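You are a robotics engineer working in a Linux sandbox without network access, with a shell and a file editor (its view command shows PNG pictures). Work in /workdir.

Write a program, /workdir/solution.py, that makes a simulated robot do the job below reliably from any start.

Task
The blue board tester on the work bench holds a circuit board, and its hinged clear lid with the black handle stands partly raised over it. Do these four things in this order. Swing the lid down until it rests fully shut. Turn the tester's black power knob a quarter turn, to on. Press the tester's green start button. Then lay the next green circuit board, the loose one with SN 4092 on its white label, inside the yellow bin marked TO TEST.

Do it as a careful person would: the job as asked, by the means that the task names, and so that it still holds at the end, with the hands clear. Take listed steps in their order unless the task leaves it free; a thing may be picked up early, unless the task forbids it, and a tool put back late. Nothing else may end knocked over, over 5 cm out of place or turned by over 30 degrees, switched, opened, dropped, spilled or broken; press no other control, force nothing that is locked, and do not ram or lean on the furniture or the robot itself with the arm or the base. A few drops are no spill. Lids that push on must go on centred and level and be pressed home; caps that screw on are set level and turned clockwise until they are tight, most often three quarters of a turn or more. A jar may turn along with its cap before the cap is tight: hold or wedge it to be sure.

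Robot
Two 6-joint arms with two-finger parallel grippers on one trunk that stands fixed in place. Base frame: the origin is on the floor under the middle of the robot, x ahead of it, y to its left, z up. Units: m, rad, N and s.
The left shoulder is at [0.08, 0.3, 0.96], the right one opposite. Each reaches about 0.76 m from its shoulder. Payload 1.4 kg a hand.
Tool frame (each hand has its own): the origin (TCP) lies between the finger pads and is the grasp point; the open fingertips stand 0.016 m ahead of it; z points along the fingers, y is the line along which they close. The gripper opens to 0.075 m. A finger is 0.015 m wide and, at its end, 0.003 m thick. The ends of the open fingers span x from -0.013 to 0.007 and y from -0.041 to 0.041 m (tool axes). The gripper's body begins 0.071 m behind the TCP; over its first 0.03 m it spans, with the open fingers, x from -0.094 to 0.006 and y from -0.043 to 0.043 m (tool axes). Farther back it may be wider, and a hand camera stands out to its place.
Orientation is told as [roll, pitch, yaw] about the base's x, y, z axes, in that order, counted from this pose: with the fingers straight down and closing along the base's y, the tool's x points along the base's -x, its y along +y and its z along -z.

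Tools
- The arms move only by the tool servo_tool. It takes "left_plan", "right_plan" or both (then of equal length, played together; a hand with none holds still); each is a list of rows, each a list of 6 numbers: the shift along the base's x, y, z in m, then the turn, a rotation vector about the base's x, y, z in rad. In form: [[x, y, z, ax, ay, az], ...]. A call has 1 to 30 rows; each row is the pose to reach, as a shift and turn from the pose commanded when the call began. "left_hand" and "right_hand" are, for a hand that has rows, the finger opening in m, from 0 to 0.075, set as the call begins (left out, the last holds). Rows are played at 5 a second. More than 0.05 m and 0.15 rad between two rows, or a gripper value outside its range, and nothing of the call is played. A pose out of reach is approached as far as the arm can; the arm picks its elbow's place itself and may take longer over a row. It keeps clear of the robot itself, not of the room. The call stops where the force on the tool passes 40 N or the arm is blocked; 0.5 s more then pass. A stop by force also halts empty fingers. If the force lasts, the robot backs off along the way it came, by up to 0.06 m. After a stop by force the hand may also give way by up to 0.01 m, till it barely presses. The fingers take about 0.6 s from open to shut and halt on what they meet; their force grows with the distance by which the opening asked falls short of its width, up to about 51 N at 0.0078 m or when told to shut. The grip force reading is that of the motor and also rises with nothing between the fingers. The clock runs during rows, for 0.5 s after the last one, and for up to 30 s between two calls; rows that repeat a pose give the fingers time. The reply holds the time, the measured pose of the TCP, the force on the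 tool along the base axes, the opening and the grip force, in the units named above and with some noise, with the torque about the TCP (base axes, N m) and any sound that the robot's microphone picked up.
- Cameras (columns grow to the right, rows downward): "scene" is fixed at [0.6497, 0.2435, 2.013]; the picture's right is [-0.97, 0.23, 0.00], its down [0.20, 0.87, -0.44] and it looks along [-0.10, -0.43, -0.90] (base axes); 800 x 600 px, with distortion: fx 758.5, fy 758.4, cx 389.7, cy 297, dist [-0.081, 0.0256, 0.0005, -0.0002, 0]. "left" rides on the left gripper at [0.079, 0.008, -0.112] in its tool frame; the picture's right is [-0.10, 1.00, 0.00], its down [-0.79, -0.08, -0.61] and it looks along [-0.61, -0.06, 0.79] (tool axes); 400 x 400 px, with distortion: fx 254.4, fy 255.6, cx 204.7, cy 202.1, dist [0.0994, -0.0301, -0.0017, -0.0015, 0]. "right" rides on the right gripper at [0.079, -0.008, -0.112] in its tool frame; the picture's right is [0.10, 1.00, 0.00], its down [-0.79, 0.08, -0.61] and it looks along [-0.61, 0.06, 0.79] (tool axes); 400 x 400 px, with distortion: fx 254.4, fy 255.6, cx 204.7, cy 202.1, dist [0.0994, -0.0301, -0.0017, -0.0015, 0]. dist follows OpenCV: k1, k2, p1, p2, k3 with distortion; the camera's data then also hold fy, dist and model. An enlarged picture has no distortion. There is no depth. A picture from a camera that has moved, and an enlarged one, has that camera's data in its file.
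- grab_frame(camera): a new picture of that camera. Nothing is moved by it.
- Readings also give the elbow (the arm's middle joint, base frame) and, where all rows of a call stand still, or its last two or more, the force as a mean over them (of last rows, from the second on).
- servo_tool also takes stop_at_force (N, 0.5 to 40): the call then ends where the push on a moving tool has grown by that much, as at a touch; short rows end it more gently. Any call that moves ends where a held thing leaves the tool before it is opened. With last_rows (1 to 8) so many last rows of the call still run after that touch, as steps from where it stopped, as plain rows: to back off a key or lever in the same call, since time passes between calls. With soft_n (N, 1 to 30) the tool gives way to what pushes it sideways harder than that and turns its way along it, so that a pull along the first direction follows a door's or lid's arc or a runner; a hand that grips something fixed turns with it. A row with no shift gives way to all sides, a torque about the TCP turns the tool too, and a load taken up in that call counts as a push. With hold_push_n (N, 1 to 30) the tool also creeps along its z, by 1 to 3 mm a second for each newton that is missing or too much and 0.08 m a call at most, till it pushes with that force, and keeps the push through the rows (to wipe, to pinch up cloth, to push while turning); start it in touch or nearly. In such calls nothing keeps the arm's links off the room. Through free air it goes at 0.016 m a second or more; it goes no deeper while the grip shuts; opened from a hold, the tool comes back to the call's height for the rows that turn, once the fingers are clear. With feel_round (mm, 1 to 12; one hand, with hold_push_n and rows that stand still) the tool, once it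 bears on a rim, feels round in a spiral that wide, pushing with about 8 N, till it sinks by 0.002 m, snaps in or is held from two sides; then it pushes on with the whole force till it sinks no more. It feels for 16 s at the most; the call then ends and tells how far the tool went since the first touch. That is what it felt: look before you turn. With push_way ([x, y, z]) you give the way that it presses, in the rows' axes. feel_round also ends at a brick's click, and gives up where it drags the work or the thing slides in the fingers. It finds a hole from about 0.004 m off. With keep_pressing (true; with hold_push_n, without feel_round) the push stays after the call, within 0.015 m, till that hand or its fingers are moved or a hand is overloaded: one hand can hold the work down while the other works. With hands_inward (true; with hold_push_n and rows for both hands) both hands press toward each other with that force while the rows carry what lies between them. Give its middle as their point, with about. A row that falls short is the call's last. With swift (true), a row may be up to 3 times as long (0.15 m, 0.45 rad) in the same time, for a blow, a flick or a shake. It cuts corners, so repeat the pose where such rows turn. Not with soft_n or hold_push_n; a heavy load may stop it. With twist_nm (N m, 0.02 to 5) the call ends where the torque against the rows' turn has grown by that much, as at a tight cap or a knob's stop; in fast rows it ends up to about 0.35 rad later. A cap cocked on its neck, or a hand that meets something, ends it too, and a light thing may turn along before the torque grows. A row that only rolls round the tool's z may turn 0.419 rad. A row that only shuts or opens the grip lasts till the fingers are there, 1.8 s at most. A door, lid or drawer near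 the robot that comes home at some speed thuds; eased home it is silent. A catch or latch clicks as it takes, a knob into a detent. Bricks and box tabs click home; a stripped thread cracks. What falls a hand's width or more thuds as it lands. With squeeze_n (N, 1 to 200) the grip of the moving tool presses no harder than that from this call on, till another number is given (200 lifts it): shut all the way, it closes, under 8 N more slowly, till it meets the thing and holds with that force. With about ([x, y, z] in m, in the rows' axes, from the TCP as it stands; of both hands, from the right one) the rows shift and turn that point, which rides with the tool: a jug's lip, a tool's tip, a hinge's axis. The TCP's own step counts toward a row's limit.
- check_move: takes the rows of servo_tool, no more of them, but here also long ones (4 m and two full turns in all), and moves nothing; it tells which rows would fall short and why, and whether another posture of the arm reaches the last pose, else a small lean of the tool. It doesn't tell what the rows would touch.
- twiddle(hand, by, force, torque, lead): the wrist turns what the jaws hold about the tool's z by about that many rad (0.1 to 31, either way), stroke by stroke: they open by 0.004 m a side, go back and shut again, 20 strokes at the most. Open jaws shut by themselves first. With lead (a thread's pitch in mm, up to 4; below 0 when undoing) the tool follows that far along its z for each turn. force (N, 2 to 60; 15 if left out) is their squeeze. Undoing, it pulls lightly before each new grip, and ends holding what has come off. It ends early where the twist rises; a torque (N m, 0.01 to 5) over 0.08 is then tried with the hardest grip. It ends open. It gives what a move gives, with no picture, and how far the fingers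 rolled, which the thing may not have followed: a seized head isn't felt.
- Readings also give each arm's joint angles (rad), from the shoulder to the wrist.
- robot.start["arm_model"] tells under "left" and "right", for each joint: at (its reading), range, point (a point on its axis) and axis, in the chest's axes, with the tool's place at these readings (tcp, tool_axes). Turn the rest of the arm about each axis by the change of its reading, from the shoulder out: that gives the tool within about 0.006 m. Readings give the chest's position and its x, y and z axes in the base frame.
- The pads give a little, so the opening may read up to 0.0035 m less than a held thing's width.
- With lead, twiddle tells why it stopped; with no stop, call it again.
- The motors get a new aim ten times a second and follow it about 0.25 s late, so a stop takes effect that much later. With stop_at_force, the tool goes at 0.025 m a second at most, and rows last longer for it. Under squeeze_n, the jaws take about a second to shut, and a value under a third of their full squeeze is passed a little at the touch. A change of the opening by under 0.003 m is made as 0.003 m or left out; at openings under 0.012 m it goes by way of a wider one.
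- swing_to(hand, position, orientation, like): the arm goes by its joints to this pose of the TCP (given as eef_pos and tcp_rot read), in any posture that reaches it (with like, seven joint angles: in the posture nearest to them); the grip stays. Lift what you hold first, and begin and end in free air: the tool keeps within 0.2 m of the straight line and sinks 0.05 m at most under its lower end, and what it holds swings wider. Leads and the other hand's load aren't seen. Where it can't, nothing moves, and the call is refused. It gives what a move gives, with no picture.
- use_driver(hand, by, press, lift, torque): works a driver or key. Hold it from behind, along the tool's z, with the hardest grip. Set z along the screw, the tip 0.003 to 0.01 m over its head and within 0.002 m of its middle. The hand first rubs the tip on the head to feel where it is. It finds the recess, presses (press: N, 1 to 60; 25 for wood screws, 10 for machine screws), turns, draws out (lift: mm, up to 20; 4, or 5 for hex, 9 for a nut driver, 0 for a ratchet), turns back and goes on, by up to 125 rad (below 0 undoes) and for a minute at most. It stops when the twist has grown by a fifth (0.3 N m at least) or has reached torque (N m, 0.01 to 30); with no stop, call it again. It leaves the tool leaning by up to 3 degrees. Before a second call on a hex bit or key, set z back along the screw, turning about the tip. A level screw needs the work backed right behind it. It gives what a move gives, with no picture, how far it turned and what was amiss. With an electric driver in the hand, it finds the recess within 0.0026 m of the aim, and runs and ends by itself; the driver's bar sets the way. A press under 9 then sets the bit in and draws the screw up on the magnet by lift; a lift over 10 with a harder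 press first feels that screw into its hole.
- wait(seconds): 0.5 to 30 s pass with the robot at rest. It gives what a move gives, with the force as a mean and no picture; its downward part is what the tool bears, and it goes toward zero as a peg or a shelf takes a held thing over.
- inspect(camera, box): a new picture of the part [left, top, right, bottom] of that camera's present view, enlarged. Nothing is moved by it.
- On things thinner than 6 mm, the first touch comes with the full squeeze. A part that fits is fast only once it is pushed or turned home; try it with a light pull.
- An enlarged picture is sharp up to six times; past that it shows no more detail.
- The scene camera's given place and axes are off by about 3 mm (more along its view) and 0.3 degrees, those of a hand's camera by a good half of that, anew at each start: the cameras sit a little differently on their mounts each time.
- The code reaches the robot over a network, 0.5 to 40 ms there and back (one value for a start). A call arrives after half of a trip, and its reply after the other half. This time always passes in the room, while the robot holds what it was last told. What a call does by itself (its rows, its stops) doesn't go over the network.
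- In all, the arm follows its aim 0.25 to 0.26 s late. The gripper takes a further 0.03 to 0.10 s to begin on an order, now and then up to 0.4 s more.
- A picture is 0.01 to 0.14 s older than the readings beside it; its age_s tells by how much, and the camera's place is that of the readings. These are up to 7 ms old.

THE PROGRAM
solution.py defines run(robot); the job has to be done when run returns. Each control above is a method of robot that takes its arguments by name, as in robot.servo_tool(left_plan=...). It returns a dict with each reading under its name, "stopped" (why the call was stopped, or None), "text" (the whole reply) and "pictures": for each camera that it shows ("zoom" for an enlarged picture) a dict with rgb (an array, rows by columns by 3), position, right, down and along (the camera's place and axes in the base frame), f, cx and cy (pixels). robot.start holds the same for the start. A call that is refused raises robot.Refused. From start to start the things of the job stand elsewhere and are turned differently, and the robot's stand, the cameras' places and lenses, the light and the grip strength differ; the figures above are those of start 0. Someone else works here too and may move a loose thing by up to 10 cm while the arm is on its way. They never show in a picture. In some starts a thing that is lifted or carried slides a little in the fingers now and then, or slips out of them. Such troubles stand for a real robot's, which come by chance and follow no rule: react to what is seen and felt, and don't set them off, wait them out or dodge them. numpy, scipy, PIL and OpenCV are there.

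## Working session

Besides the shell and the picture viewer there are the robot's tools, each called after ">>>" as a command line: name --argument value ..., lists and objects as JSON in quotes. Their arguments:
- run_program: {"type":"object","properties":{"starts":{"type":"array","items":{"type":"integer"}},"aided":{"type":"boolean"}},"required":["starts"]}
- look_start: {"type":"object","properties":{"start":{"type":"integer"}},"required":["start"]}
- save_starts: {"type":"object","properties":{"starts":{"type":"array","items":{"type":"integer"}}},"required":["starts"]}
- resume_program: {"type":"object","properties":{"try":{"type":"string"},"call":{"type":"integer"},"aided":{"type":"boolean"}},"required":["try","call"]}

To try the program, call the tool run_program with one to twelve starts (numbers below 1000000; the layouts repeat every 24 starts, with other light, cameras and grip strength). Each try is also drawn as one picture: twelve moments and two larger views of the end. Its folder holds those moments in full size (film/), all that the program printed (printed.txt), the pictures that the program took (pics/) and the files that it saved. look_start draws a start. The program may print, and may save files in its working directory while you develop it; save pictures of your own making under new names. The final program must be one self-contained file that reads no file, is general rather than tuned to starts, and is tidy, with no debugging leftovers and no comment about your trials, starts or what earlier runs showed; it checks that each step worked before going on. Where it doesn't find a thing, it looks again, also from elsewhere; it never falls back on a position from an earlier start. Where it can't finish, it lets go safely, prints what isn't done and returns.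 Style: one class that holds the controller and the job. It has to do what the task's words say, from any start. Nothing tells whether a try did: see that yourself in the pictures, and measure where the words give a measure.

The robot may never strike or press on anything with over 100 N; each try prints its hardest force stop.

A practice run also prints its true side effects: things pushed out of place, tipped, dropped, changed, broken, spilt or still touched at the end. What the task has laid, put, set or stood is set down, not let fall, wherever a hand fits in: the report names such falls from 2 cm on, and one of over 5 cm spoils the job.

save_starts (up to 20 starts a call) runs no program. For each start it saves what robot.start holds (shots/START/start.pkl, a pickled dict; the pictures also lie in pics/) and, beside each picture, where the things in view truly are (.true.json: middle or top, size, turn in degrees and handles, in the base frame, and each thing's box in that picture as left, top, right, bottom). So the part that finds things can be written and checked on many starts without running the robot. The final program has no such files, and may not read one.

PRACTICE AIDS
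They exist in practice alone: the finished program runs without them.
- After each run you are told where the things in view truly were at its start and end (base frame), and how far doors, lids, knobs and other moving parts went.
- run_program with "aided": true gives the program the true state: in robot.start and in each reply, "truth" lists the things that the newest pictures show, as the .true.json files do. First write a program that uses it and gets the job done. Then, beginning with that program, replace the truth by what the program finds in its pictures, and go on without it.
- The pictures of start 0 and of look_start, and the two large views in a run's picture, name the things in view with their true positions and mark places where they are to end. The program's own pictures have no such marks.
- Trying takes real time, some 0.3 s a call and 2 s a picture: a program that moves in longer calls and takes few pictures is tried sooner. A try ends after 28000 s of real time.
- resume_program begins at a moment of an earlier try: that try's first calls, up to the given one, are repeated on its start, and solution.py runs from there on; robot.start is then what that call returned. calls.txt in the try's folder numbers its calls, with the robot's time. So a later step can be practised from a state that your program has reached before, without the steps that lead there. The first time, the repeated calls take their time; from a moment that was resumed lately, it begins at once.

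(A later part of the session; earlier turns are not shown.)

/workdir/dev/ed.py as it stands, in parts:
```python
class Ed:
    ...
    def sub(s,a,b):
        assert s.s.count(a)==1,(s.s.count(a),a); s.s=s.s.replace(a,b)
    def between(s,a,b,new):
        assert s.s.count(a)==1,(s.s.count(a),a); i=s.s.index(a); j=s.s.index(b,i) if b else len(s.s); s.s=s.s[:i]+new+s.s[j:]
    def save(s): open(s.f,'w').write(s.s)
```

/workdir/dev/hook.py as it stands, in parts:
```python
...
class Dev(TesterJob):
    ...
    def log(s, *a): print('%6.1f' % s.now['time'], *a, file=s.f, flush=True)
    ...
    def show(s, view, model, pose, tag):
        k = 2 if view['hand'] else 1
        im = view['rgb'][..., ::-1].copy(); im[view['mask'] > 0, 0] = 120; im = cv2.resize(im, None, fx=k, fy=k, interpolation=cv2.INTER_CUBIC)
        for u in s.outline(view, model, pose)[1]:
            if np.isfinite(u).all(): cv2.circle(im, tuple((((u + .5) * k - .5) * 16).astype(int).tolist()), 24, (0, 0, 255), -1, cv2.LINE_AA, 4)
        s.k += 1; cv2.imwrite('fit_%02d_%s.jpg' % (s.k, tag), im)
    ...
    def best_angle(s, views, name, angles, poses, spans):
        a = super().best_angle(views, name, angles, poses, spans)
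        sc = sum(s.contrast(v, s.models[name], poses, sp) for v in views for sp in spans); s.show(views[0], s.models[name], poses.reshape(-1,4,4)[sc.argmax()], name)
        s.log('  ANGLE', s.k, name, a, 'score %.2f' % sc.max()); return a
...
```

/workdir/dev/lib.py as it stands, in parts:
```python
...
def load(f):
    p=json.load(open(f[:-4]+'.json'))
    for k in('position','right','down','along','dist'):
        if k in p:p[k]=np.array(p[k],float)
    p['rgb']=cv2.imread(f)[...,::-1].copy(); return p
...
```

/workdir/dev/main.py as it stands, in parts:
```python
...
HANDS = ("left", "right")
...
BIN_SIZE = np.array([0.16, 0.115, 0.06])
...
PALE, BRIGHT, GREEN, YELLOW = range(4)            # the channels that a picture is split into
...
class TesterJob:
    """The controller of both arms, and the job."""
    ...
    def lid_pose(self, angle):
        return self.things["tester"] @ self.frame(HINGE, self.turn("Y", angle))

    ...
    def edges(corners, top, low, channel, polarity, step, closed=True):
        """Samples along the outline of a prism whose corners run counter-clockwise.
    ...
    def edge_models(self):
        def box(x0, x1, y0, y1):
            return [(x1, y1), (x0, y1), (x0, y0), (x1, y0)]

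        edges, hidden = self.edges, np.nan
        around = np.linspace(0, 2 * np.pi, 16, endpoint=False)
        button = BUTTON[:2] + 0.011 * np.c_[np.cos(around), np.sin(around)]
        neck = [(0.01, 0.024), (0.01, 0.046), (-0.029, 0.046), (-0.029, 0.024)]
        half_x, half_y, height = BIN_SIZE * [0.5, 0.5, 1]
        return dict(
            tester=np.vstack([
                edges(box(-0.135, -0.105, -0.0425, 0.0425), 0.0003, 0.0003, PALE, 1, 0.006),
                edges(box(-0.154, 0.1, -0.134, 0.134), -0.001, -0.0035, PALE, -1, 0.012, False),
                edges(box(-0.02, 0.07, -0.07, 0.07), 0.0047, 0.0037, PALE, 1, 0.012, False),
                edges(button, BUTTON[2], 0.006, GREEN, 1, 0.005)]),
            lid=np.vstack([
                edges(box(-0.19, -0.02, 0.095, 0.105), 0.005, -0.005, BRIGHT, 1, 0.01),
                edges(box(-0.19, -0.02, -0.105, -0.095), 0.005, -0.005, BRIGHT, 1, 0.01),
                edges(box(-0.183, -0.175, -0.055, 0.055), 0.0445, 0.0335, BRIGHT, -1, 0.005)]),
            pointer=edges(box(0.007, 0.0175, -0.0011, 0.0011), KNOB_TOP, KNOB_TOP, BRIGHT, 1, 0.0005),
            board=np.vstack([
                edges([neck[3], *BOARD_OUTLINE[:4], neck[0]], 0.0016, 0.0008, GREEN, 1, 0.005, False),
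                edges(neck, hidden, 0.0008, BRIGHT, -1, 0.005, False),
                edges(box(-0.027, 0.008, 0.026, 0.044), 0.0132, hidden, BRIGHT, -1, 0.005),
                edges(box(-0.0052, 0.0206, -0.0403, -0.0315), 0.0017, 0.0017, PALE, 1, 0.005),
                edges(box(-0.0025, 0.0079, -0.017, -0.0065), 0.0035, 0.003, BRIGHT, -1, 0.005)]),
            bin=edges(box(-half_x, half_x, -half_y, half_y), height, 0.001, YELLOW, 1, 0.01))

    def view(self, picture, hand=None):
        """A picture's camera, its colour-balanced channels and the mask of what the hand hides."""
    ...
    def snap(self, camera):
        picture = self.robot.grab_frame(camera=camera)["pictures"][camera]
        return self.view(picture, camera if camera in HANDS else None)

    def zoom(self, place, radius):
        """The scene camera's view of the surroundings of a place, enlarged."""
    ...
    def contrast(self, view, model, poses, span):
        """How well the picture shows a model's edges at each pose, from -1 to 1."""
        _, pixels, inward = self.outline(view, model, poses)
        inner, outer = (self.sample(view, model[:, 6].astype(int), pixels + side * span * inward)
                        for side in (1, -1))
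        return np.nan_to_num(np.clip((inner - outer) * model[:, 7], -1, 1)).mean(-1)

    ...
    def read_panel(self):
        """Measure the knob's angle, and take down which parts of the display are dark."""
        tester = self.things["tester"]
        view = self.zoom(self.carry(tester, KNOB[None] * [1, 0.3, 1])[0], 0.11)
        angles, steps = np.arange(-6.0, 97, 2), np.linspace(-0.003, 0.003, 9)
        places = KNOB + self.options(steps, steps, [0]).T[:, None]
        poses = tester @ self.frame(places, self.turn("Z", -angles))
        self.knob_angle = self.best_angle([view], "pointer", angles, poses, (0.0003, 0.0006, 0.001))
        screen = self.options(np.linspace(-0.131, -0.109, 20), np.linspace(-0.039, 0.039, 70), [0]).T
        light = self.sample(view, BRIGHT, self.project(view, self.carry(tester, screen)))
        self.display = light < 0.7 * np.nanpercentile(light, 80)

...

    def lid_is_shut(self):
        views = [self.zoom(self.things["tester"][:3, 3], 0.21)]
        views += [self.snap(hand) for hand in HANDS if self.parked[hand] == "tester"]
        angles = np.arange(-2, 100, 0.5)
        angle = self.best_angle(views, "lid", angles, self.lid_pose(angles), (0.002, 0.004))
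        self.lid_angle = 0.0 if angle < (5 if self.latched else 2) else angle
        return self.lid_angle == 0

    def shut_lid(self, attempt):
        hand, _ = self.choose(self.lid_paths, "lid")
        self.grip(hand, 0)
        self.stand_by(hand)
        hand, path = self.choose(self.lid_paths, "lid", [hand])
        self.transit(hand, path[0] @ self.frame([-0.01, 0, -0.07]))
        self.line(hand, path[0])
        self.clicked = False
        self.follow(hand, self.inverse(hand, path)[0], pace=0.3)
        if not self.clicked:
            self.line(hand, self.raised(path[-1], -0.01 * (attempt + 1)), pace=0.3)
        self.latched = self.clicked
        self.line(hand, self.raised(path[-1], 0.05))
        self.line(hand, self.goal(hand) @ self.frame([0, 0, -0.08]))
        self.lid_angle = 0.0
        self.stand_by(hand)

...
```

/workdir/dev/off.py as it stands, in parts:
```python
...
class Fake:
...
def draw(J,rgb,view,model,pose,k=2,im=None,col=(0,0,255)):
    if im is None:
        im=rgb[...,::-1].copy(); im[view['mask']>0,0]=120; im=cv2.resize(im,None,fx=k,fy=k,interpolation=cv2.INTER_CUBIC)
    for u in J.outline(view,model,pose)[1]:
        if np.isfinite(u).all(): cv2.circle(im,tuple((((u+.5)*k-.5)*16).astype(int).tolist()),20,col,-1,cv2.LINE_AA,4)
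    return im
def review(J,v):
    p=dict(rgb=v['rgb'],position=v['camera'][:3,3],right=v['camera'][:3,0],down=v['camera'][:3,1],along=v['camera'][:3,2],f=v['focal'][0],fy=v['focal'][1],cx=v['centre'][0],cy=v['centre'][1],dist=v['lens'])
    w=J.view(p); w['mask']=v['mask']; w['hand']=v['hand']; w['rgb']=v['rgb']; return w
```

```bash
cd /workdir; cat dev/main.py | sed -n 800,1030p; cat dev/hook.py; cat dev/off.py; cat dev/v4.py; cat dev/ed.py; ls runs | tail -30
```

```text
        self.grip(hand, 0, squeeze=20)
        self.stand_by(hand)
        hand, (clear, start, end) = self.choose(self.button_paths, "button", [hand])
        self.come_down(hand, start, (0.06, 0.035))
        self.clicked = False
        for force in 6 + 3 * np.arange(3 + attempt):
            if not self.bear_down(hand, end, force) or self.clicked:
                break
        self.pressed = self.clicked
        self.follow(hand, self.inverse(hand, np.array([start, clear]))[0])
        self.stand_by(hand)

    # --------------------------------------------------------------- the board

    def grasps(self):
        """Tool poses on the board's connector, with the widths they close on and their penalties."""
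        heading, lean, tilt = self.options((0, 90, 180, 270), range(-15, 56, 10), (-1, 0, 1))
        width = np.where(heading % 180 == 0, CONNECTOR_SIZE[1], CONNECTOR_SIZE[0])
        rotations = self.turn("ZXY", heading, tilt * np.degrees(0.004 / width), -lean)
        poses = self.pinch(CONNECTOR + [0, 0, 0.0035], rotations @ FINGERS_DOWN, width)
        return poses, width, 1.5 * abs(tilt) + ((lean - 20) / 35) ** 2

    def berths(self):
        """Poses of the board on the floor of the bin, and their penalties."""
        skew, half, x, y, pitch, roll = self.options(
            (-24, -12, 0, 12, 24, 90), (0, 180), (-0.016, 0, 0.016), (-0.012, 0, 0.012),
            (-10, 0, 10), (-14, 0, 14))
        poses = self.frame(np.c_[x, y, 0 * x], self.turn("ZXY", 90 + skew + half, pitch, roll))
        corners = self.carry(poses, np.c_[BOARD_OUTLINE, np.zeros(len(BOARD_OUTLINE))])
        room = (BIN_SIZE[:2] / 2 - BIN_WALL - abs(corners[..., :2])).min((1, 2))
        poses = self.raised(poses, BIN_FLOOR - corners[..., 2].min(1))
        penalty = 8 * np.maximum(0, 1 - room / 0.025) ** 2 + 2 * (pitch != 0) + 2 * (roll != 0)
        usable = (room > 0.008) & (pitch * roll == 0)
        return self.things["bin"] @ poses[usable], penalty[usable]

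    def reach_cost(self, hand, boards, grasps, widths):
        """The cost of coming down on each of the board's poses with each of the grasps."""
        costs = np.zeros((len(boards), len(grasps)))
        for width in np.unique(widths):
            poses = boards[:, None] @ grasps[widths == width]
            cost = self.cost(hand, poses, width + OPENING)
            fit = cost < UNFIT
            if fit.any():
                above = self.raised(poses[fit][:, None], np.array([0.035, CARRY_HEIGHT]))
                cost[fit] = np.maximum(cost[fit], self.cost(hand, above, width + OPENING).max(1))
            costs[:, widths == width] = cost
        return costs

    def route_costs(self, hand, boards):
        """The cost of taking the board from each pose with each grasp, and on into the bin."""
        grasps, widths, penalty = self.grasps()
        berths, berth_penalty = self.berths()
        costs = self.reach_cost(hand, boards, grasps, widths) + penalty
        fit = (costs < UNFIT).any(0)
        onward = self.reach_cost(hand, berths, grasps[fit], widths[fit]) + berth_penalty[:, None]
        costs[costs >= UNFIT] += 2 * UNFIT
        costs[:, fit] += np.minimum(onward.min(0), 1.5 * UNFIT)
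        return costs

    def pick_up(self):
        """Take the board by its connector. Gives the hand that holds it, or None."""
        grasps, widths, _ = self.grasps()
        board = self.things["board"]
        costs = np.array([self.route_costs(hand, board[None])[0] for hand in HANDS])
        if costs.min() >= 3 * UNFIT:
            raise RuntimeError("the board can't be reached where it lies")
        side, index = np.unravel_index(costs.argmin(), costs.shape)
        hand, pose, width = HANDS[side], board @ grasps[index], widths[index]
        self.make_way(hand)
        self.grip(hand, width + OPENING)
        self.transit(hand, self.raised(pose @ self.frame([0.01, 0, -0.06]), 0.065))
        error = self.error[hand]
        if not self.close_in(hand, pose, width):
            self.error[hand] = error
            self.grip(hand, width + OPENING)
            self.line(hand, self.raised(pose, CARRY_HEIGHT + 0.02))
            return None
        self.load[hand], self.width, self.taken_at = np.linalg.inv(grasps[index]), width, pose
        self.line(hand, self.raised(pose, CARRY_HEIGHT), pace=0.6)
        return hand

    def close_in(self, hand, pose, width):
        """Come down on the connector and grip it. False if the board isn't where it was seen."""
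        if not self.take_bearings(hand, "board", 0.025):
            return False
        for height in (0.065, 0.03):
            self.line(hand, self.raised(pose, height))
        if not self.take_bearings(hand, "board", 0.01):
            return False
        self.line(hand, self.raised(pose, 0.014), pace=0.5)
        self.settle(hand)
        self.line(hand, pose, pace=0.4)
        self.grip(hand, 0, squeeze=25)
        return abs(self.gap(hand) - width) < 0.007

    def still_holds(self, hand):
        """Whether the board is still between the fingers; if so, see how it lies in them."""
        if self.gap(hand) < self.width / 2:
            self.load[hand] = None
            return False
        tool = self.tool(hand)
        doubt = np.array([0.08, 0.08, 0.08, 0.004, 0.004, 0.004])
        pose, seen, matched = self.refine(self.snap(hand), self.models["board"],
                                          tool @ self.load[hand], tool[:3, 3], doubt)
        if seen > 0.25 and matched > 0.6:
            self.load[hand] = np.linalg.inv(tool) @ pose
        return True

    def bin_has_moved(self, hand):
        """Whether a camera shows a patch of yellow beside the place where the bin stood."""
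        steps = np.arange(-0.2, 0.2, 0.005)
        ground = self.carry(self.things["bin"], self.options(steps, steps, [0]).T)
        ground = ground[self.on_open_bench(ground)]
        for view in (self.snap("scene"), self.snap(hand)):
            eye = view["camera"][:3, 3]
            rise = np.linspace(0, BIN_SIZE[2], 8)[:, None, None] / (eye[2] - self.bench)
            beside = ground[~self.in_bin(ground + rise * (eye - ground), 0.015).any(0)]
            if (self.sample(view, YELLOW, self.project(view, beside)) > 1).sum() > 30:
                return True
        return False

    def rest_pose(self, hand):
        """The tool pose that lays the held board in the bin, or else where it can be taken anew."""
        grasp, width = np.linalg.inv(self.load[hand])[None], np.array([self.width])
        berths, penalty = self.berths()
        costs = self.reach_cost(hand, berths, grasp, width)[:, 0] + penalty
        if costs.min() < 1.5 * UNFIT:
            return berths[costs.argmin()] @ grasp[0]
        x, y, yaw = self.options((-0.34, -0.28), np.arange(-0.3, 0.31, 0.1), range(0, 360, 30))
        places = np.c_[x + self.things["tester"][0, 3], y, np.full(len(x), self.bench)]
        spots = self.frame(places, self.turn("Z", yaw))
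        spots = spots[np.linalg.norm((places - self.things["bin"][:3, 3]), axis=1) > 0.18]
        costs = self.reach_cost(hand, spots, grasp, width)[:, 0]
        spots, costs = spots[np.argsort(costs)[:40]], np.sort(costs)[:40]
        costs += np.min([self.route_costs(other, spots).min(1) for other in HANDS], 0)
        return spots[costs.argmin()] @ grasp[0]

    def put_down(self, hand):
        """Carry the board to its place and let go once it rests there, unless it slips first."""
        start = self.goal(hand)
        for _ in range(5):
            if not self.still_holds(hand):
                return
            pose = self.rest_pose(hand)
            self.transit(hand, self.raised(pose, CARRY_HEIGHT))
            if self.bin_has_moved(hand):
                self.transit(hand, start)
                if not self.spot("bin"):
                    raise RuntimeError("the bin has been moved out of sight")
                continue
            if not self.still_holds(hand):
                return
            pose = self.rest_pose(hand)
            self.transit(hand, self.raised(pose, CARRY_HEIGHT - 0.005))
            self.settle(hand, 0.004)
            self.line(hand, self.raised(pose, -0.01), pace=0.4)
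            if (self.tool(hand) - pose)[2, 3] < 0.015:
                self.let_go(hand)
                return
            self.line(hand, self.raised(pose, CARRY_HEIGHT))
        raise RuntimeError("the board can't be set down in the bin")

    def let_go(self, hand):
        self.grip(hand, self.width + 0.014)
        self.load[hand] = None
        self.lift(hand, CARRY_HEIGHT + 0.015)

    def board_is_in_bin(self):
        self.find("bin")
        self.find("board")
        corners = np.c_[BOARD_OUTLINE, np.zeros(len(BOARD_OUTLINE))]
        return self.in_bin(self.carry(self.things["board"], corners)).all()

    def move_board(self, _):
        hand = self.pick_up()
        if hand:
            self.put_down(hand)

    # ----------------------------------------------------------------- the job

    def look_around(self, _):
        for hand in HANDS:
            self.lift(hand, max(0.0, self.bench + 0.11 - self.goal(hand)[2, 3]))
        self.find("tester")
        self.find("bin")

    def withdraw(self):
        """Put back what is held, let go, and draw the hands back."""
        for hand in HANDS:
            with suppress(RuntimeError, self.robot.Refused):
                if self.load[hand] is not None:
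                    self.transit(hand, self.raised(self.taken_at, CARRY_HEIGHT))
                    self.line(hand, self.raised(self.taken_at, -0.005), pace=0.4)
                    self.let_go(hand)
                elif not self.parked[hand]:
                    self.grip(hand, min(self.gap(hand) + 0.012, 0.075))
                    self.lift(hand, 0.05)
                self.park(hand)

    def achieve(self, action, is_done, tries):
        """Repeat an action until it is seen to have worked. False if it never is."""
        for attempt in range(tries + 1):
            try:
                if is_done():
                    return True
                if attempt < tries:
                    action(attempt)
            except (RuntimeError, self.robot.Refused) as trouble:
                print(f"Trouble: {trouble}.")
                self.withdraw()
        return False

    def run(self):
        steps = [("find the tester and the bin", self.look_around, lambda: "bin" in self.things, 2),
                 ("shut the lid", self.shut_lid, self.lid_is_shut, 4),
                 ("turn the power knob on", self.turn_knob, self.power_is_on, 5),
                 ("press the start button", self.press_start, self.test_has_started, 3),
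                 ("lay the board in the bin", self.move_board, self.board_is_in_bin, 8)]
        while steps and self.achieve(*steps[0][1:]):
            steps.pop(0)
        if steps:
            self.withdraw()
            print("Not done: " + "; ".join(step[0] for step in steps) + ".")


def run(robot):
    TesterJob(robot).run()


# ===== development hook =====
import pickle, time
np.set_printoptions(precision=1, suppress=True, linewidth=200, floatmode='fixed')
class Dev(TesterJob):
    def __init__(s, robot):
        s.f = open('log.txt', 'w'); s.k = 0; s.T = {}; s.t0 = time.time()
        super().__init__(robot)
    def log(s, *a): print('%6.1f' % s.now['time'], *a, file=s.f, flush=True)
    def state(s):
        for t in s.now.get('truth') or []:
            if t['name'] == 'circuit board' and t['centre'][0] > .64 and t['centre'][2] > .9: continue
            s.T[t['name']] = t
        g = lambda n, k='now': s.T.get(n, {}).get(k)
        return (g('tester lid'), g('tester power switch'), g('green start button'), g('circuit board', 'centre'), g('circuit board', 'yaw'), g('circuit board', 'tilt')) if s.T else ''
    def play(s, hand, commands, **kw):
        r = super().play(hand, commands, **kw); import sys
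        fr = sys._getframe(1); who = []
        while fr and len(who) < 3:
            if fr.f_code.co_name not in ('follow',): who.append(fr.f_code.co_name)
            fr = fr.f_back
        t = s.tool(hand); g = s.goal(hand)
        s.log(hand[0], '/'.join(who[:2]), 'n', len(commands), 'p', t[:3, 3] * 1e3, 'err', (t - g)[:3, 3] * 1e3, 'r%.1f' % np.degrees(Rotation.from_matrix(t[:3, :3] @ g[:3, :3].T).magnitude()),
              'F', np.array(s.now[hand + '_contact_force']).round().astype(int), 'gap %.1f' % (s.gap(hand) * 1e3), s.now.get('heard') or '', s.now['stopped'] or '', [k for k in s.now if 'out of reach' in k] or '', s.state())
        return r
    def view(s, picture, hand=None):
        v = super().view(picture, hand); v['rgb'] = picture['rgb']; return v
    def show(s, view, model, pose, tag):
        k = 2 if view['hand'] else 1
        im = view['rgb'][..., ::-1].copy(); im[view['mask'] > 0, 0] = 120; im = cv2.resize(im, None, fx=k, fy=k, interpolation=cv2.INTER_CUBIC)
        for u in s.outline(view, model, pose)[1]:
            if np.isfinite(u).all(): cv2.circle(im, tuple((((u + .5) * k - .5) * 16).astype(int).tolist()), 24, (0, 0, 255), -1, cv2.LINE_AA, 4)
        s.k += 1; cv2.imwrite('fit_%02d_%s.jpg' % (s.k, tag), im)
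    def refine(s, view, model, guess, pivot, doubt):
        p, seen, m = super().refine(view, model, guess, pivot, doubt); name = [k for k, v in s.models.items() if v is model][0]
        s.show(view, model, p, name); D = p @ np.linalg.inv(guess)
        pickle.dump(dict(view={k: v for k, v in view.items() if k != 'channels'}, name=name, guess=guess, pivot=pivot, doubt=doubt, pose=p, things=s.things), open('fit_%02d.pkl' % s.k, 'wb'))
        s.log('  FIT', s.k, name, view['hand'], 'seen %.2f m %.2f' % (seen, m), 'd', (s.carry(D, pivot[None])[0] - pivot) * 1e3, np.degrees(Rotation.from_matrix(D[:3, :3]).as_rotvec()), 'at', p[:3, 3] * 1e3, '%.1f' % s.yaw(p))
        return p, seen, m
    def best_angle(s, views, name, angles, poses, spans):
        a = super().best_angle(views, name, angles, poses, spans)
        sc = sum(s.contrast(v, s.models[name], poses, sp) for v in views for sp in spans); s.show(views[0], s.models[name], poses.reshape(-1,4,4)[sc.argmax()], name)
        s.log('  ANGLE', s.k, name, a, 'score %.2f' % sc.max()); return a
    def take_bearings(s, hand, name, leeway):
        r = super().take_bearings(hand, name, leeway); e = s.error[hand]
        s.log('  ERROR', r, e[:3, 3] * 1e3, np.degrees(Rotation.from_matrix(e[:3, :3]).as_rotvec())); return r
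    def read_panel(s):
        super().read_panel(); s.log('  DISPLAY %.2f' % s.display.mean(), '' if s.idle_display is None else 'changed %.2f' % (s.display != s.idle_display).mean())
    def settle(s, hand, tolerance=0.003):
        super().settle(hand, tolerance); s.log('  SLACK', (s.slack[hand] * 1e3).round().astype(int).tolist())
    def bin_has_moved(s, hand):
        r = super().bin_has_moved(hand); s.log('  BINMOVED', r); return r
def run(robot):
    d = Dev(robot); d.run(); print('sim %.0f s real %.0f s' % (d.now['time'], time.time() - d.t0))
import sys,pickle,time,numpy as np,cv2,importlib
sys.path.insert(0,'/workdir/dev')
from lib import load,truth
import main
from main import *
np.set_printoptions(precision=1,suppress=True,linewidth=170,floatmode='fixed')
class Fake:
    Refused=Exception
    def __init__(s,n): s.start=pickle.load(open(f'/workdir/shots/{n%24}/start.pkl','rb'))
def true_things(J,s):
    T=truth(s); b=T['circuit board']; k=T['to test bin']
    return dict(tester=J.frame([.76,T['tester lid']['centre'][1],.955]),board=J.frame([*b['centre'][:2],.88],J.turn('Z',b['yaw'])),bin=J.frame([*k['centre'][:2],.88],J.turn('Z',k['yaw'])))
def draw(J,rgb,view,model,pose,k=2,im=None,col=(0,0,255)):
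    if im is None:
        im=rgb[...,::-1].copy(); im[view['mask']>0,0]=120; im=cv2.resize(im,None,fx=k,fy=k,interpolation=cv2.INTER_CUBIC)
    for u in J.outline(view,model,pose)[1]:
        if np.isfinite(u).all(): cv2.circle(im,tuple((((u+.5)*k-.5)*16).astype(int).tolist()),20,col,-1,cv2.LINE_AA,4)
    return im
def review(J,v):
    p=dict(rgb=v['rgb'],position=v['camera'][:3,3],right=v['camera'][:3,0],down=v['camera'][:3,1],along=v['camera'][:3,2],f=v['focal'][0],fy=v['focal'][1],cx=v['centre'][0],cy=v['centre'][1],dist=v['lens'])
    w=J.view(p); w['mask']=v['mask']; w['hand']=v['hand']; w['rgb']=v['rgb']; return w
from off import *
import glob
for s in (1,3,11,15,17,22):
    d=f'../runs/010_start{s}'; J=TesterJob(Fake(s)); J.things=pickle.load(open(d+'/fit_05.pkl','rb'))['things']; T=J.things['tester']
    zs=[load(f) for f in sorted(glob.glob(d+'/pics/*zoom.png'))]; out=[]
    for z in zs:
        v=J.view(z); dist=np.linalg.norm(T[:3,3]-z['position'])
        if abs(z['rgb'].shape[0]/2/z['f']*dist-.11)>.02 or np.linalg.norm(J.project(v,J.carry(T,KNOB[None]*[1,.3,1])[0])-[z['rgb'].shape[1]/2,z['rgb'].shape[0]/2])>150: continue
        ang=np.arange(-14.,105,2); sh=J.options(np.arange(-.003,.0031,.00075),np.arange(-.003,.0031,.00075),[0]).T
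        t0=time.time(); poses=T@J.frame(KNOB+sh[:,None],J.turn('Z',-ang))
        sc=sum(J.contrast(v,J.models['pointer'],poses,sp) for sp in (.0003,.0006,.001)); i,j=np.unravel_index(sc.argmax(),sc.shape)
        out.append(f'{ang[j]:.0f} {sh[i,:2]*1e3} {sc.max():.1f}')
    k=J.carry(T,KNOB[None])[0]-z['position']; print(s,'view',(k[:2]/-k[2]).round(2).tolist(),'%.1fs'%(time.time()-t0),' | '.join(out[:4]))
    out=[]
    for f in sorted(glob.glob(d+'/fit_*.pkl')):
        F=pickle.load(open(f,'rb'))
        if F['name']!='tester' or not F['view']['hand']: continue
        v=F['view']; p=dict(rgb=v['rgb'],position=v['camera'][:3,3],right=v['camera'][:3,0],down=v['camera'][:3,1],along=v['camera'][:3,2],f=v['focal'][0],fy=v['focal'][1],cx=v['centre'][0],cy=v['centre'][1],dist=v['lens'])
        if v['camera'][0,3]>.45: continue
        w=J.view(p); w['mask']=v['mask']; ang=np.arange(-4,100,.5)
        poses=F['pose']@J.frame(HINGE,J.turn('Y',ang)); sc=sum(J.contrast(w,J.models['lid'],poses,sp) for sp in (.002,.004)); out.append(f'{ang[sc.argmax()]} ({sc.max():.2f}; 0:{sc[8]:.2f} 4:{sc[16]:.2f})')
    print('   lid',' '.join(out[:4]))
class Ed:
    def __init__(s,f='/workdir/dev/main.py'): s.f=f; s.s=open(f).read()
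    def sub(s,a,b):
        assert s.s.count(a)==1,(s.s.count(a),a); s.s=s.s.replace(a,b)
    def between(s,a,b,new):
        assert s.s.count(a)==1,(s.s.count(a),a); i=s.s.index(a); j=s.s.index(b,i) if b else len(s.s); s.s=s.s[:i]+new+s.s[j:]
    def save(s): open(s.f,'w').write(s.s)
010_start15
010_start17
010_start22
010_start3
011_start17
012_start1
013_start1
013_start11
013_start15
013_start17
013_start2
013_start22
014_start10
014_start12
014_start13
014_start14
014_start4
014_start5
014_start6
014_start7
014_start8
014_start9
015_start16
015_start18
015_start19
015_start20
015_start21
015_start23
015_start24
015_start37
```

```bash
cd /workdir; ls runs/015_start19 runs/015_start19/pics | head -80; grep -n "ANGLE\|FIT" runs/015_start19/log.txt | cut -c1-170 | head -20; cat dev/lib.py
```

```text
runs/015_start19:
calls.txt
film
film.png
fit_01.pkl
fit_01_tester.jpg
fit_02.pkl
fit_02_bin.jpg
fit_03_lid.jpg
fit_04.pkl
fit_04_tester.jpg
fit_05.pkl
fit_05_tester.jpg
fit_06_lid.jpg
fit_07.pkl
fit_07_tester.jpg
fit_08_lid.jpg
fit_09.pkl
fit_09_tester.jpg
fit_10_lid.jpg
fit_11.pkl
fit_11_tester.jpg
fit_12_lid.jpg
log.txt
pics
printed.txt
solution.py

runs/015_start19/pics:
000_left.json
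000_left.png
000_right.json
000_right.png
000_scene.json
000_scene.png
009_scene.json
009_scene.png
010_zoom.json
010_zoom.png
011_scene.json
011_scene.png
012_zoom.json
012_zoom.png
013_zoom.json
013_zoom.png
017_right.json
017_right.png
028_right.json
028_right.png
029_zoom.json
029_zoom.png
030_right.json
030_right.png
042_right.json
042_right.png
043_zoom.json
043_zoom.png
044_right.json
044_right.png
057_right.json
057_right.png
058_zoom.json
058_zoom.png
059_right.json
059_right.png
071_right.json
071_right.png
072_zoom.json
072_zoom.png
073_right.json
073_right.png
5:  13.6   FIT 1 tester None seen 1.00 m 0.96 d [ 2.0 -0.8  3.3] [ 0.0  0.0 -0.3] at [ 762.0 -105.5  958.3] -0.2
6:  13.6   FIT 2 bin None seen 1.00 m 1.00 d [-0.4  0.1 -4.3] [ 0.0  0.1 -0.6] at [ 422.6 -497.6  879.0] 150.9
7:  13.6   ANGLE 3 lid 35.0 score 1.02
10:  22.9   FIT 4 tester right seen 1.00 m 0.88 d [ 0.8  4.7 -6.8] [-1.3 -0.1 -0.3] at [ 763.3 -104.5  950.3] -0.4
19:  45.8   FIT 5 tester right seen 1.00 m 0.92 d [ 0.0 -1.5  0.3] [-0.0 -0.1 -0.3] at [ 762.6 -108.4  959.1] -0.5
21:  45.8   ANGLE 6 lid 5.0 score 1.58
30:  67.0   FIT 7 tester right seen 1.00 m 0.90 d [-0.7  1.9 -0.3] [-0.1 -0.1  0.1] at [ 761.4 -103.4  958.3] -0.1
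32:  67.0   ANGLE 8 lid 5.0 score 1.54
41:  88.5   FIT 9 tester right seen 1.00 m 0.89 d [ 0.6 -1.9  0.1] [ 0.0  0.1 -0.2] at [ 762.8 -108.2  958.1] -0.4
43:  88.5   ANGLE 10 lid 5.0 score 1.53
52: 109.5   FIT 11 tester right seen 1.00 m 0.92 d [ 0.4 -0.7  0.1] [0.1 0.1 0.2] at [ 762.1 -105.1  958.1] 0.0
54: 109.5   ANGLE 12 lid 5.0 score 1.60
import json,pickle,numpy as np,cv2,glob,os
np.set_printoptions(precision=4,suppress=True,linewidth=170)
def load(f):
    p=json.load(open(f[:-4]+'.json'))
    for k in('position','right','down','along','dist'):
        if k in p:p[k]=np.array(p[k],float)
    p['rgb']=cv2.imread(f)[...,::-1].copy(); return p
def proj(p,X):
    d=np.asarray(X,float)-p['position']; z=d@p['along']; x=d@p['right']/z; y=d@p['down']/z
    if 'dist' in p:
        k1,k2,p1,p2,k3=p['dist']; r=x*x+y*y; g=1+k1*r+k2*r*r
        x,y=x*g+2*p1*x*y+p2*(r+2*x*x), y*g+p1*(r+2*y*y)+2*p2*x*y
    return np.stack([p['cx']+p['f']*x,p['cy']+p.get('fy',p['f'])*y],-1)
def truth(s):
    T={}
    for t in json.load(open(f'/workdir/shots/{s%24}/pics/000_scene.true.json'))['things']:
        if t['name']=='circuit board' and t['centre'][2]>0.9: continue
        T[t['name']]=t
    return T
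def ortho(p,o,eu,ev,ur,vr,res,grid=None):
    u=np.arange(ur[0],ur[1],res); v=np.arange(vr[0],vr[1],res)
    X=np.array(o)+u[None,:,None]*np.array(eu)+v[:,None,None]*np.array(ev)
    m=proj(p,X).astype(np.float32)
    im=cv2.remap(p['rgb'][...,::-1].copy(),m[...,0],m[...,1],cv2.INTER_CUBIC)
    return draw_grid(im,ur,vr,res,grid) if grid else im
def draw_grid(im,ur,vr,res,grid):
    ov=im.copy()
    for g in np.arange(np.ceil(ur[0]/grid),ur[1]/grid)*grid:
        x=int(round((g-ur[0])/res)); cv2.line(ov,(x,0),(x,im.shape[0]),(0,0,255),1); cv2.putText(im,'%d'%round(g*1e3),(x+1,10),0,.35,(255,0,255),1);cv2.putText(ov,'%d'%round(g*1e3),(x+1,10),0,.35,(255,0,255),1)
    for g in np.arange(np.ceil(vr[0]/grid),vr[1]/grid)*grid:
        y=int(round((g-vr[0])/res)); cv2.line(ov,(0,y),(im.shape[1],y),(0,0,255),1); cv2.putText(im,'%d'%round(g*1e3),(0,y-1),0,.35,(255,0,255),1);cv2.putText(ov,'%d'%round(g*1e3),(0,y-1),0,.35,(255,0,255),1)
    return cv2.addWeighted(im,.7,ov,.3,0)
```

```bash
cd /workdir/dev; cat > v8.py <<'E'
from off import *
import glob,re
def cases():
    for d in sorted(glob.glob('../runs/01[345]_*')):
        s=int(d.split('start')[1]); J=TesterJob(Fake(s))
        zs=sorted(glob.glob(d+'/pics/*zoom.png'))
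        for k,z in ((4,zs[2]),(5,zs[3])):
            try:F=pickle.load(open(d+f'/fit_0{k}.pkl','rb'))
            except: continue
            if F['name']!='tester' or not F['view']['hand']: continue
            J.things=dict(F['things']); hv=review(J,F['view'])
            # camera corrected by the fit
            hv['camera']=J.things['tester']@np.linalg.inv(F['pose'])@hv['camera']
            zp=load(z); zv=J.view(zp); zv['rgb']=zp['rgb']
            yield d,s,k,J,hv,zv
if __name__=='__main__':
  for d,s,k,J,hv,zv in cases():
    ang=np.arange(-6,100,.5); P=J.lid_pose(ang); M=J.models['lid']; out=[]
    for nm,v in(('scene',zv),('hand',hv)):
        for pn,m in(('rails',M[M[:,7]>0]),('bar',M[M[:,7]<0])):
            sc=sum(J.contrast(v,m,P,sp) for sp in(.002,.004)); out.append(f'{nm}/{pn} {ang[sc.argmax()]:5.1f} {sc.max():.2f}')
    print(d[8:].ljust(12),k,'y%.2f'%J.things['tester'][1,3],' | '.join(out))
E
python3 v8.py
```

```text
013_start1   4 y0.15 scene/rails  33.5 1.68 | scene/bar  34.5 1.23 | hand/rails  11.0 0.93 | hand/bar  -5.0 0.71
013_start1   5 y0.15 scene/rails   1.0 1.82 | scene/bar  53.5 1.21 | hand/rails   0.0 0.39 | hand/bar  -0.5 1.17
013_start11  4 y-0.10 scene/rails  47.0 0.62 | scene/bar  34.5 1.55 | hand/rails  34.0 0.92 | hand/bar   7.0 0.88
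013_start11  5 y-0.10 scene/rails   1.5 1.76 | scene/bar   0.5 1.53 | hand/rails  -6.0 0.19 | hand/bar  -0.5 1.27
013_start15  4 y-0.25 scene/rails  34.0 1.27 | scene/bar  35.0 1.03 | hand/rails  32.5 1.52 | hand/bar   4.5 1.05
013_start15  5 y-0.25 scene/rails   1.5 1.78 | scene/bar   4.5 1.36 | hand/rails  14.5 0.13 | hand/bar  -0.5 1.47
013_start17  4 y-0.25 scene/rails  34.5 1.06 | scene/bar  87.0 0.89 | hand/rails  32.5 1.47 | hand/bar   5.0 1.05
013_start17  5 y-0.25 scene/rails   0.5 1.66 | scene/bar  -0.5 0.95 | hand/rails  13.5 0.14 | hand/bar  -1.0 1.37
013_start2   4 y-0.15 scene/rails  33.5 1.39 | scene/bar  34.5 1.34 | hand/rails  32.5 0.92 | hand/bar   7.5 0.90
013_start2   5 y-0.15 scene/rails   2.5 1.86 | scene/bar  61.0 1.44 | hand/rails  14.5 0.16 | hand/bar  -1.0 1.06
013_start22  4 y-0.25 scene/rails  34.0 0.90 | scene/bar  35.0 1.26 | hand/rails  33.0 1.51 | hand/bar  -6.0 0.62
013_start22  5 y-0.25 scene/rails   0.5 1.61 | scene/bar   0.5 1.24 | hand/rails  -5.0 0.16 | hand/bar  -0.5 1.46
014_start10  4 y0.16 scene/rails  35.0 1.42 | scene/bar  35.0 1.16 | hand/rails  31.5 0.94 | hand/bar  -6.0 0.50
014_start10  5 y0.16 scene/rails   1.5 1.80 | scene/bar   5.0 1.55 | hand/rails   0.0 0.19 | hand/bar  -0.5 1.09
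014_start12  4 y0.15 scene/rails  36.0 1.29 | scene/bar  37.5 1.04 | hand/rails  32.0 1.03 | hand/bar  -6.0 0.72
014_start12  5 y0.15 scene/rails   1.5 1.73 | scene/bar  -0.5 1.38 | hand/rails   0.0 0.34 | hand/bar  -0.5 1.28
014_start13  4 y-0.16 scene/rails  34.0 1.12 | scene/bar  35.0 0.99 | hand/rails  15.0 0.97 | hand/bar  -6.0 0.82
014_start13  5 y-0.16 scene/rails  -0.5 1.62 | scene/bar   3.5 1.02 | hand/rails  14.0 0.22 | hand/bar  -1.0 1.09
014_start14  4 y-0.25 scene/rails  33.5 0.98 | scene/bar  34.5 0.91 | hand/rails  33.0 1.53 | hand/bar  -5.5 0.64
014_start14  5 y-0.25 scene/rails   0.5 1.67 | scene/bar   0.0 1.08 | hand/rails  -5.5 0.13 | hand/bar  -1.0 1.40
014_start4   4 y0.14 scene/rails  33.5 1.18 | scene/bar  34.5 1.17 | hand/rails  32.0 1.00 | hand/bar   6.5 0.97
014_start4   5 y0.14 scene/rails   1.0 1.61 | scene/bar   4.0 1.28 | hand/rails   0.0 0.42 | hand/bar  -0.5 1.19
014_start5   4 y0.15 scene/rails  35.0 1.32 | scene/bar  34.5 1.72 | hand/rails  32.5 0.97 | hand/bar  -6.0 0.56
014_start5   5 y0.15 scene/rails   1.0 1.83 | scene/bar   0.0 1.66 | hand/rails   0.0 0.39 | hand/bar  -0.5 1.22
014_start6   4 y0.15 scene/rails  35.0 1.30 | scene/bar  64.0 1.19 | hand/rails  11.0 0.95 | hand/bar  -4.0 0.07
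014_start6   5 y0.15 scene/rails   1.5 1.78 | scene/bar   5.5 1.27 | hand/rails   0.0 0.43 | hand/bar  -1.0 1.10
014_start7   4 y-0.20 scene/rails  34.0 1.55 | scene/bar  35.0 1.23 | hand/rails  32.0 1.27 | hand/bar  -6.0 0.57
014_start7   5 y-0.20 scene/rails   4.0 1.81 | scene/bar  -0.5 1.41 | hand/rails  14.0 0.28 | hand/bar  -0.5 1.18
014_start8   4 y-0.25 scene/rails  35.0 1.27 | scene/bar  34.5 1.50 | hand/rails  31.5 1.20 | hand/bar   4.0 0.20
014_start8   5 y-0.25 scene/rails   2.5 1.90 | scene/bar   5.0 1.26 | hand/rails  -6.0 0.19 | hand/bar  -1.0 1.31
014_start9   4 y-0.14 scene/rails  35.0 1.31 | scene/bar  35.0 1.56 | hand/rails  33.0 1.14 | hand/bar  -6.0 0.76
014_start9   5 y-0.14 scene/rails   3.5 1.88 | scene/bar  65.0 1.52 | hand/rails  -6.0 0.20 | hand/bar  -1.0 1.23
015_start16  4 y0.15 scene/rails  35.0 1.47 | scene/bar  35.0 1.51 | hand/rails  32.0 1.01 | hand/bar  -6.0 0.70
015_start16  5 y0.15 scene/rails   1.0 1.76 | scene/bar  -0.5 1.62 | hand/rails   0.0 0.46 | hand/bar  -0.5 1.10
015_start18  4 y0.15 scene/rails  34.5 1.38 | scene/bar  34.5 1.26 | hand/rails  28.5 0.88 | hand/bar   3.5 0.25
015_start18  5 y0.15 scene/rails   1.0 1.72 | scene/bar  55.5 1.31 | hand/rails   0.0 0.40 | hand/bar  -1.0 1.03
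015_start19  4 y-0.11 scene/rails  79.0 0.94 | scene/bar  35.0 1.47 | hand/rails  33.5 0.92 | hand/bar  -5.0 0.71
015_start19  5 y-0.11 scene/rails   2.0 1.78 | scene/bar   0.0 1.36 | hand/rails  27.5 0.13 | hand/bar  -1.0 1.14
015_start20  4 y-0.10 scene/rails  75.5 0.55 | scene/bar  34.5 1.58 | hand/rails  32.0 0.95 | hand/bar  -6.0 0.80
015_start20  5 y-0.10 scene/rails   3.0 1.75 | scene/bar   7.0 1.53 | hand/rails  25.5 0.13 | hand/bar  -0.5 1.25
015_start21  4 y0.34 scene/rails  87.0 0.77 | scene/bar  34.5 1.59 | hand/rails  33.0 1.16 | hand/bar   3.5 0.44
015_start21  5 y0.34 scene/rails   2.0 1.78 | scene/bar   1.0 1.45 | hand/rails  -5.5 0.25 | hand/bar  -0.5 1.45
015_start23  4 y-0.10 scene/rails  35.0 1.11 | scene/bar  37.5 0.96 | hand/rails  34.0 0.91 | hand/bar  -5.0 0.72
015_start23  5 y-0.10 scene/rails   0.0 1.73 | scene/bar   4.5 1.48 | hand/rails   5.5 0.15 | hand/bar  -0.5 1.19
015_start24  4 y-0.20 scene/rails  35.5 1.02 | scene/bar  35.0 0.92 | hand/rails  33.0 1.38 | hand/bar  -6.0 0.67
015_start24  5 y-0.20 scene/rails  -1.0 1.49 | scene/bar  -0.5 1.25 | hand/rails  14.0 0.25 | hand/bar  -0.5 1.15
015_start37  4 y-0.14 scene/rails  33.0 0.83 | scene/bar  35.0 1.59 | hand/rails  13.5 1.00 | hand/bar  -6.0 0.58
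015_start37  5 y-0.14 scene/rails   0.5 1.84 | scene/bar   1.0 1.60 | hand/rails  -6.0 0.16 | hand/bar  -1.0 1.03
```

```bash
cd /workdir/dev; python3 - <<'E'
from ed import Ed
e=Ed()
e.sub('''        half_x, half_y, height = BIN_SIZE * [0.5, 0.5, 1]
''','''        half_x, half_y, height = BIN_SIZE * [0.5, 0.5, 1]
        handle = edges(box(-0.183, -0.175, -0.055, 0.055), 0.0445, 0.0335, BRIGHT, -1, 0.005)
''')
e.sub('''                edges(box(-0.183, -0.175, -0.055, 0.055), 0.0445, 0.0335, BRIGHT, -1, 0.005)]),
''','''                handle]),
            handle=handle,
''')
e.between('    def best_angle(','    def read_panel','''    def best_angle(self, view, name, angles, poses, spans):
        """The angle at which a part suits a view best; the poses' last axis runs over the angles."""
        score = sum(self.contrast(view, self.models[name], poses, span) for span in spans)
        return angles[np.argmax(score) % len(angles)]

''')
e.sub('self.best_angle([view], "pointer"','self.best_angle(view, "pointer"')
e.between('    def lid_is_shut(','    def shut_lid','''    def lid_is_shut(self):
        """Measure the lid's angle from above; its last few degrees show only from the front."""
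        def measure(view, name, limit):
            angles = np.arange(-2, limit, 0.5)
            return self.best_angle(view, name, angles, self.lid_pose(angles), (0.002, 0.004))

        angle = measure(self.zoom(self.things["tester"][:3, 3], 0.21), "lid", 100)
        for hand in HANDS:
            if angle < 12 and self.parked[hand] == "tester":
                angle = measure(self.snap(hand), "handle", 12)
        self.lid_angle = 0.0 if angle < (8 if self.latched else 1.5) else angle
        return self.lid_angle == 0

''')
e.sub('self.latched = self.clicked\n','self.latched |= self.clicked\n')
e.save()
h=Ed('/workdir/dev/hook.py')
h.between('    def best_angle','    def take_bearings','''    def best_angle(s, view, name, angles, poses, spans):
        a = super().best_angle(view, name, angles, poses, spans)
        sc = sum(s.contrast(view, s.models[name], poses, sp) for sp in spans); s.show(view, s.models[name], poses.reshape(-1,4,4)[sc.argmax()], name)
        s.log('  ANGLE', s.k, name, a, 'score %.2f' % sc.max()); return a
''')
h.save()
E
cat > v9.py <<'E'
from v8 import *
for d,s,k,J,hv,zv in cases():
    ang=np.arange(-2,100,.5); a=J.best_angle(zv,'lid',ang,J.lid_pose(ang),(.002,.004))
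    sc=sum(J.contrast(zv,J.models['lid'],J.lid_pose(ang),sp) for sp in(.002,.004)); other=sc[abs(ang-a)>10]
    ang2=np.arange(-2,12,.5); b=J.best_angle(hv,'handle',ang2,J.lid_pose(ang2),(.002,.004))
    print(d[8:].ljust(12),k,a,'%.2f vs %.2f'%(sc.max(),other.max()),b if a<12 else '', end=' || ' if k==4 else '\n')
E
python3 v9.py; cat build.sh; cat summ.py
```

```text
013_start1   4 34.5 1.50 vs 0.50  || 013_start1   5 -1.0 1.55 vs 0.92 -0.5
013_start11  4 34.5 0.84 vs 0.57  || 013_start11  5 1.0 1.65 vs 0.69 -0.5
013_start15  4 35.0 1.15 vs 0.38  || 013_start15  5 4.5 1.45 vs 0.47 -0.5
013_start17  4 34.5 0.92 vs 0.34  || 013_start17  5 0.0 1.30 vs 0.41 -1.0
013_start2   4 34.5 1.37 vs 0.82  || 013_start2   5 -0.5 1.64 vs 1.02 -1.0
013_start22  4 35.0 1.00 vs 0.44  || 013_start22  5 0.5 1.47 vs 0.47 -0.5
014_start10  4 35.0 1.32 vs 0.41  || 014_start10  5 4.5 1.48 vs 0.47 -0.5
014_start12  4 35.0 1.12 vs 0.55  || 014_start12  5 -0.5 1.47 vs 0.79 -0.5
014_start13  4 35.0 1.02 vs 0.41  || 014_start13  5 0.0 1.34 vs 0.40 -1.0
014_start14  4 34.5 0.93 vs 0.38  || 014_start14  5 0.0 1.38 vs 0.46 -1.0
014_start4   4 34.5 1.15 vs 0.41  || 014_start4   5 0.0 1.38 vs 0.48 -0.5
014_start5   4 34.5 1.48 vs 0.42  || 014_start5   5 0.0 1.76 vs 0.83 -0.5
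014_start6   4 35.0 1.22 vs 0.45  || 014_start6   5 0.0 1.49 vs 0.50 -1.0
014_start7   4 35.0 1.41 vs 0.75  || 014_start7   5 -0.5 1.59 vs 0.95 -0.5
014_start8   4 34.5 1.35 vs 0.70  || 014_start8   5 3.0 1.61 vs 1.05 -1.0
014_start9   4 35.0 1.41 vs 0.79  || 014_start9   5 3.0 1.61 vs 1.18 -1.0
015_start16  4 35.0 1.48 vs 0.58  || 015_start16  5 0.0 1.69 vs 0.76 -0.5
015_start18  4 34.5 1.33 vs 0.48  || 015_start18  5 -0.5 1.50 vs 0.48 -1.0
015_start19  4 35.0 1.02 vs 0.54  || 015_start19  5 2.0 1.50 vs 0.63 -1.0
015_start20  4 34.5 0.79 vs 0.66  || 015_start20  5 7.0 1.60 vs 0.91 -0.5
015_start21  4 34.5 0.71 vs 0.50  || 015_start21  5 2.0 1.62 vs 0.53 -0.5
015_start23  4 34.5 1.04 vs 0.28  || 015_start23  5 0.0 1.37 vs 0.45 -0.5
015_start24  4 35.0 0.97 vs 0.31  || 015_start24  5 -0.5 1.39 vs 0.37 -0.5
015_start37  4 35.0 1.10 vs 0.47  || 015_start37  5 1.0 1.74 vs 0.43 -1.0
cd /workdir; cat dev/main.py dev/hook.py > solution.py; python3 -c "import ast;ast.parse(open('solution.py').read())"
import sys,re,glob
import numpy as np
for d in sys.argv[1:]:
    L=open(d+'/log.txt').read().split('\n'); out=[]; low={}
    for l in L:
        l=re.sub(' +',' ',l).strip()
        m=re.match(r'(\S+) FIT (\d+) (\w+) (\w+) seen (\S+) m (\S+) d (\[.*?\])',l)
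        if m:
            k=m[3][:2]+('h' if m[4]!='None' else 's')
            if k!='boh': low[k]=min(low.get(k,9),float(m[6]))
            else: out.append(f"{m[2]}:{m[5][1:]}/{m[6][1:]}")
            continue
        m=re.match(r'\S+ ANGLE \d+ (\w+) (\S+)',l)
        if m: out.append(f'{m[1][0].upper()}{float(m[2]):.0f}'); continue
        m=re.search(r'changed (\S+)',l)
        if m: out.append('D'+m[1][1:])
        if 'BINMOVED True' in l: out.append('BINMOVED')
        if 'ERROR False' in l: out.append('REJECT')
        m=re.match(r'(\S+) (\w) (\S+) n .* gap (\S+) (.*?) ?(\(.*)?$',l)
        if m:
            w=m[5].strip().replace('click','c').replace(', ','')
            if w: out.append(f'<{w[:60]}>')
            if m[3].startswith('grip/') and m[3][5:] in('close_in','let_go'): out.append(f'[{m[2]}{float(m[4]):.0f}]')
    print(d[5:],' '.join(out),'|',' '.join(f'{k}{v:.2f}' for k,v in low.items()), open(d+'/printed.txt').read().strip().replace('\n',' / ')[:200] if 'Trouble' in open(d+'/printed.txt').read() or 'Not done' in open(d+'/printed.txt').read() else '')
```

```bash
cd /workdir/dev; cat > v9.py <<'E'
from v8 import *
ims=[]
for d,s,k,J,hv,zv in cases():
    if k!=4: continue
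    ang=np.arange(-2,100,.5); a=J.best_angle(zv,'lid',ang,J.lid_pose(ang),(.002,.004))
    sc=sum(J.contrast(zv,J.models['lid'],J.lid_pose(ang),sp) for sp in(.002,.004)); o=abs(ang-a)>10
    print(d[8:].ljust(12),a,'%.2f vs %.2f at %.0f; low %.2f'%(sc.max(),sc[o].max(),ang[o][sc[o].argmax()],sc[ang<12].max()))
    if s in(20,21,11,5): ims.append(cv2.resize(draw(J,zv['rgb'],zv,J.models['lid'],J.lid_pose(a),1),(640,640)))
cv2.imwrite('/tmp/a.jpg',np.vstack([np.hstack(ims[:2]),np.hstack(ims[2:])]))
E
python3 v9.py
```

```text
013_start1   34.5 1.50 vs 0.50 at 45; low 0.34
013_start11  34.5 0.84 vs 0.57 at 59; low 0.39
013_start15  35.0 1.15 vs 0.38 at 92; low 0.24
013_start17  34.5 0.92 vs 0.34 at 87; low 0.18
013_start2   34.5 1.37 vs 0.82 at 66; low 0.54
013_start22  35.0 1.00 vs 0.44 at 80; low 0.19
014_start10  35.0 1.32 vs 0.41 at 46; low 0.26
014_start12  35.0 1.12 vs 0.55 at 50; low 0.32
014_start13  35.0 1.02 vs 0.41 at 89; low 0.20
014_start14  34.5 0.93 vs 0.38 at 74; low 0.16
014_start4   34.5 1.15 vs 0.41 at 88; low 0.30
014_start5   34.5 1.48 vs 0.42 at 54; low 0.19
014_start6   35.0 1.22 vs 0.45 at 47; low 0.40
014_start7   35.0 1.41 vs 0.75 at 59; low 0.62
014_start8   34.5 1.35 vs 0.70 at 45; low 0.21
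014_start9   35.0 1.41 vs 0.79 at 46; low 0.37
015_start16  35.0 1.48 vs 0.58 at 18; low 0.26
015_start18  34.5 1.33 vs 0.48 at 90; low 0.40
015_start19  35.0 1.02 vs 0.54 at 79; low 0.30
015_start20  34.5 0.79 vs 0.66 at 77; low 0.41
015_start21  34.5 0.71 vs 0.50 at 24; low 0.31
015_start23  34.5 1.04 vs 0.28 at 72; low 0.16
015_start24  35.0 0.97 vs 0.31 at 24; low 0.23
015_start37  35.0 1.10 vs 0.47 at 24; low 0.31
```

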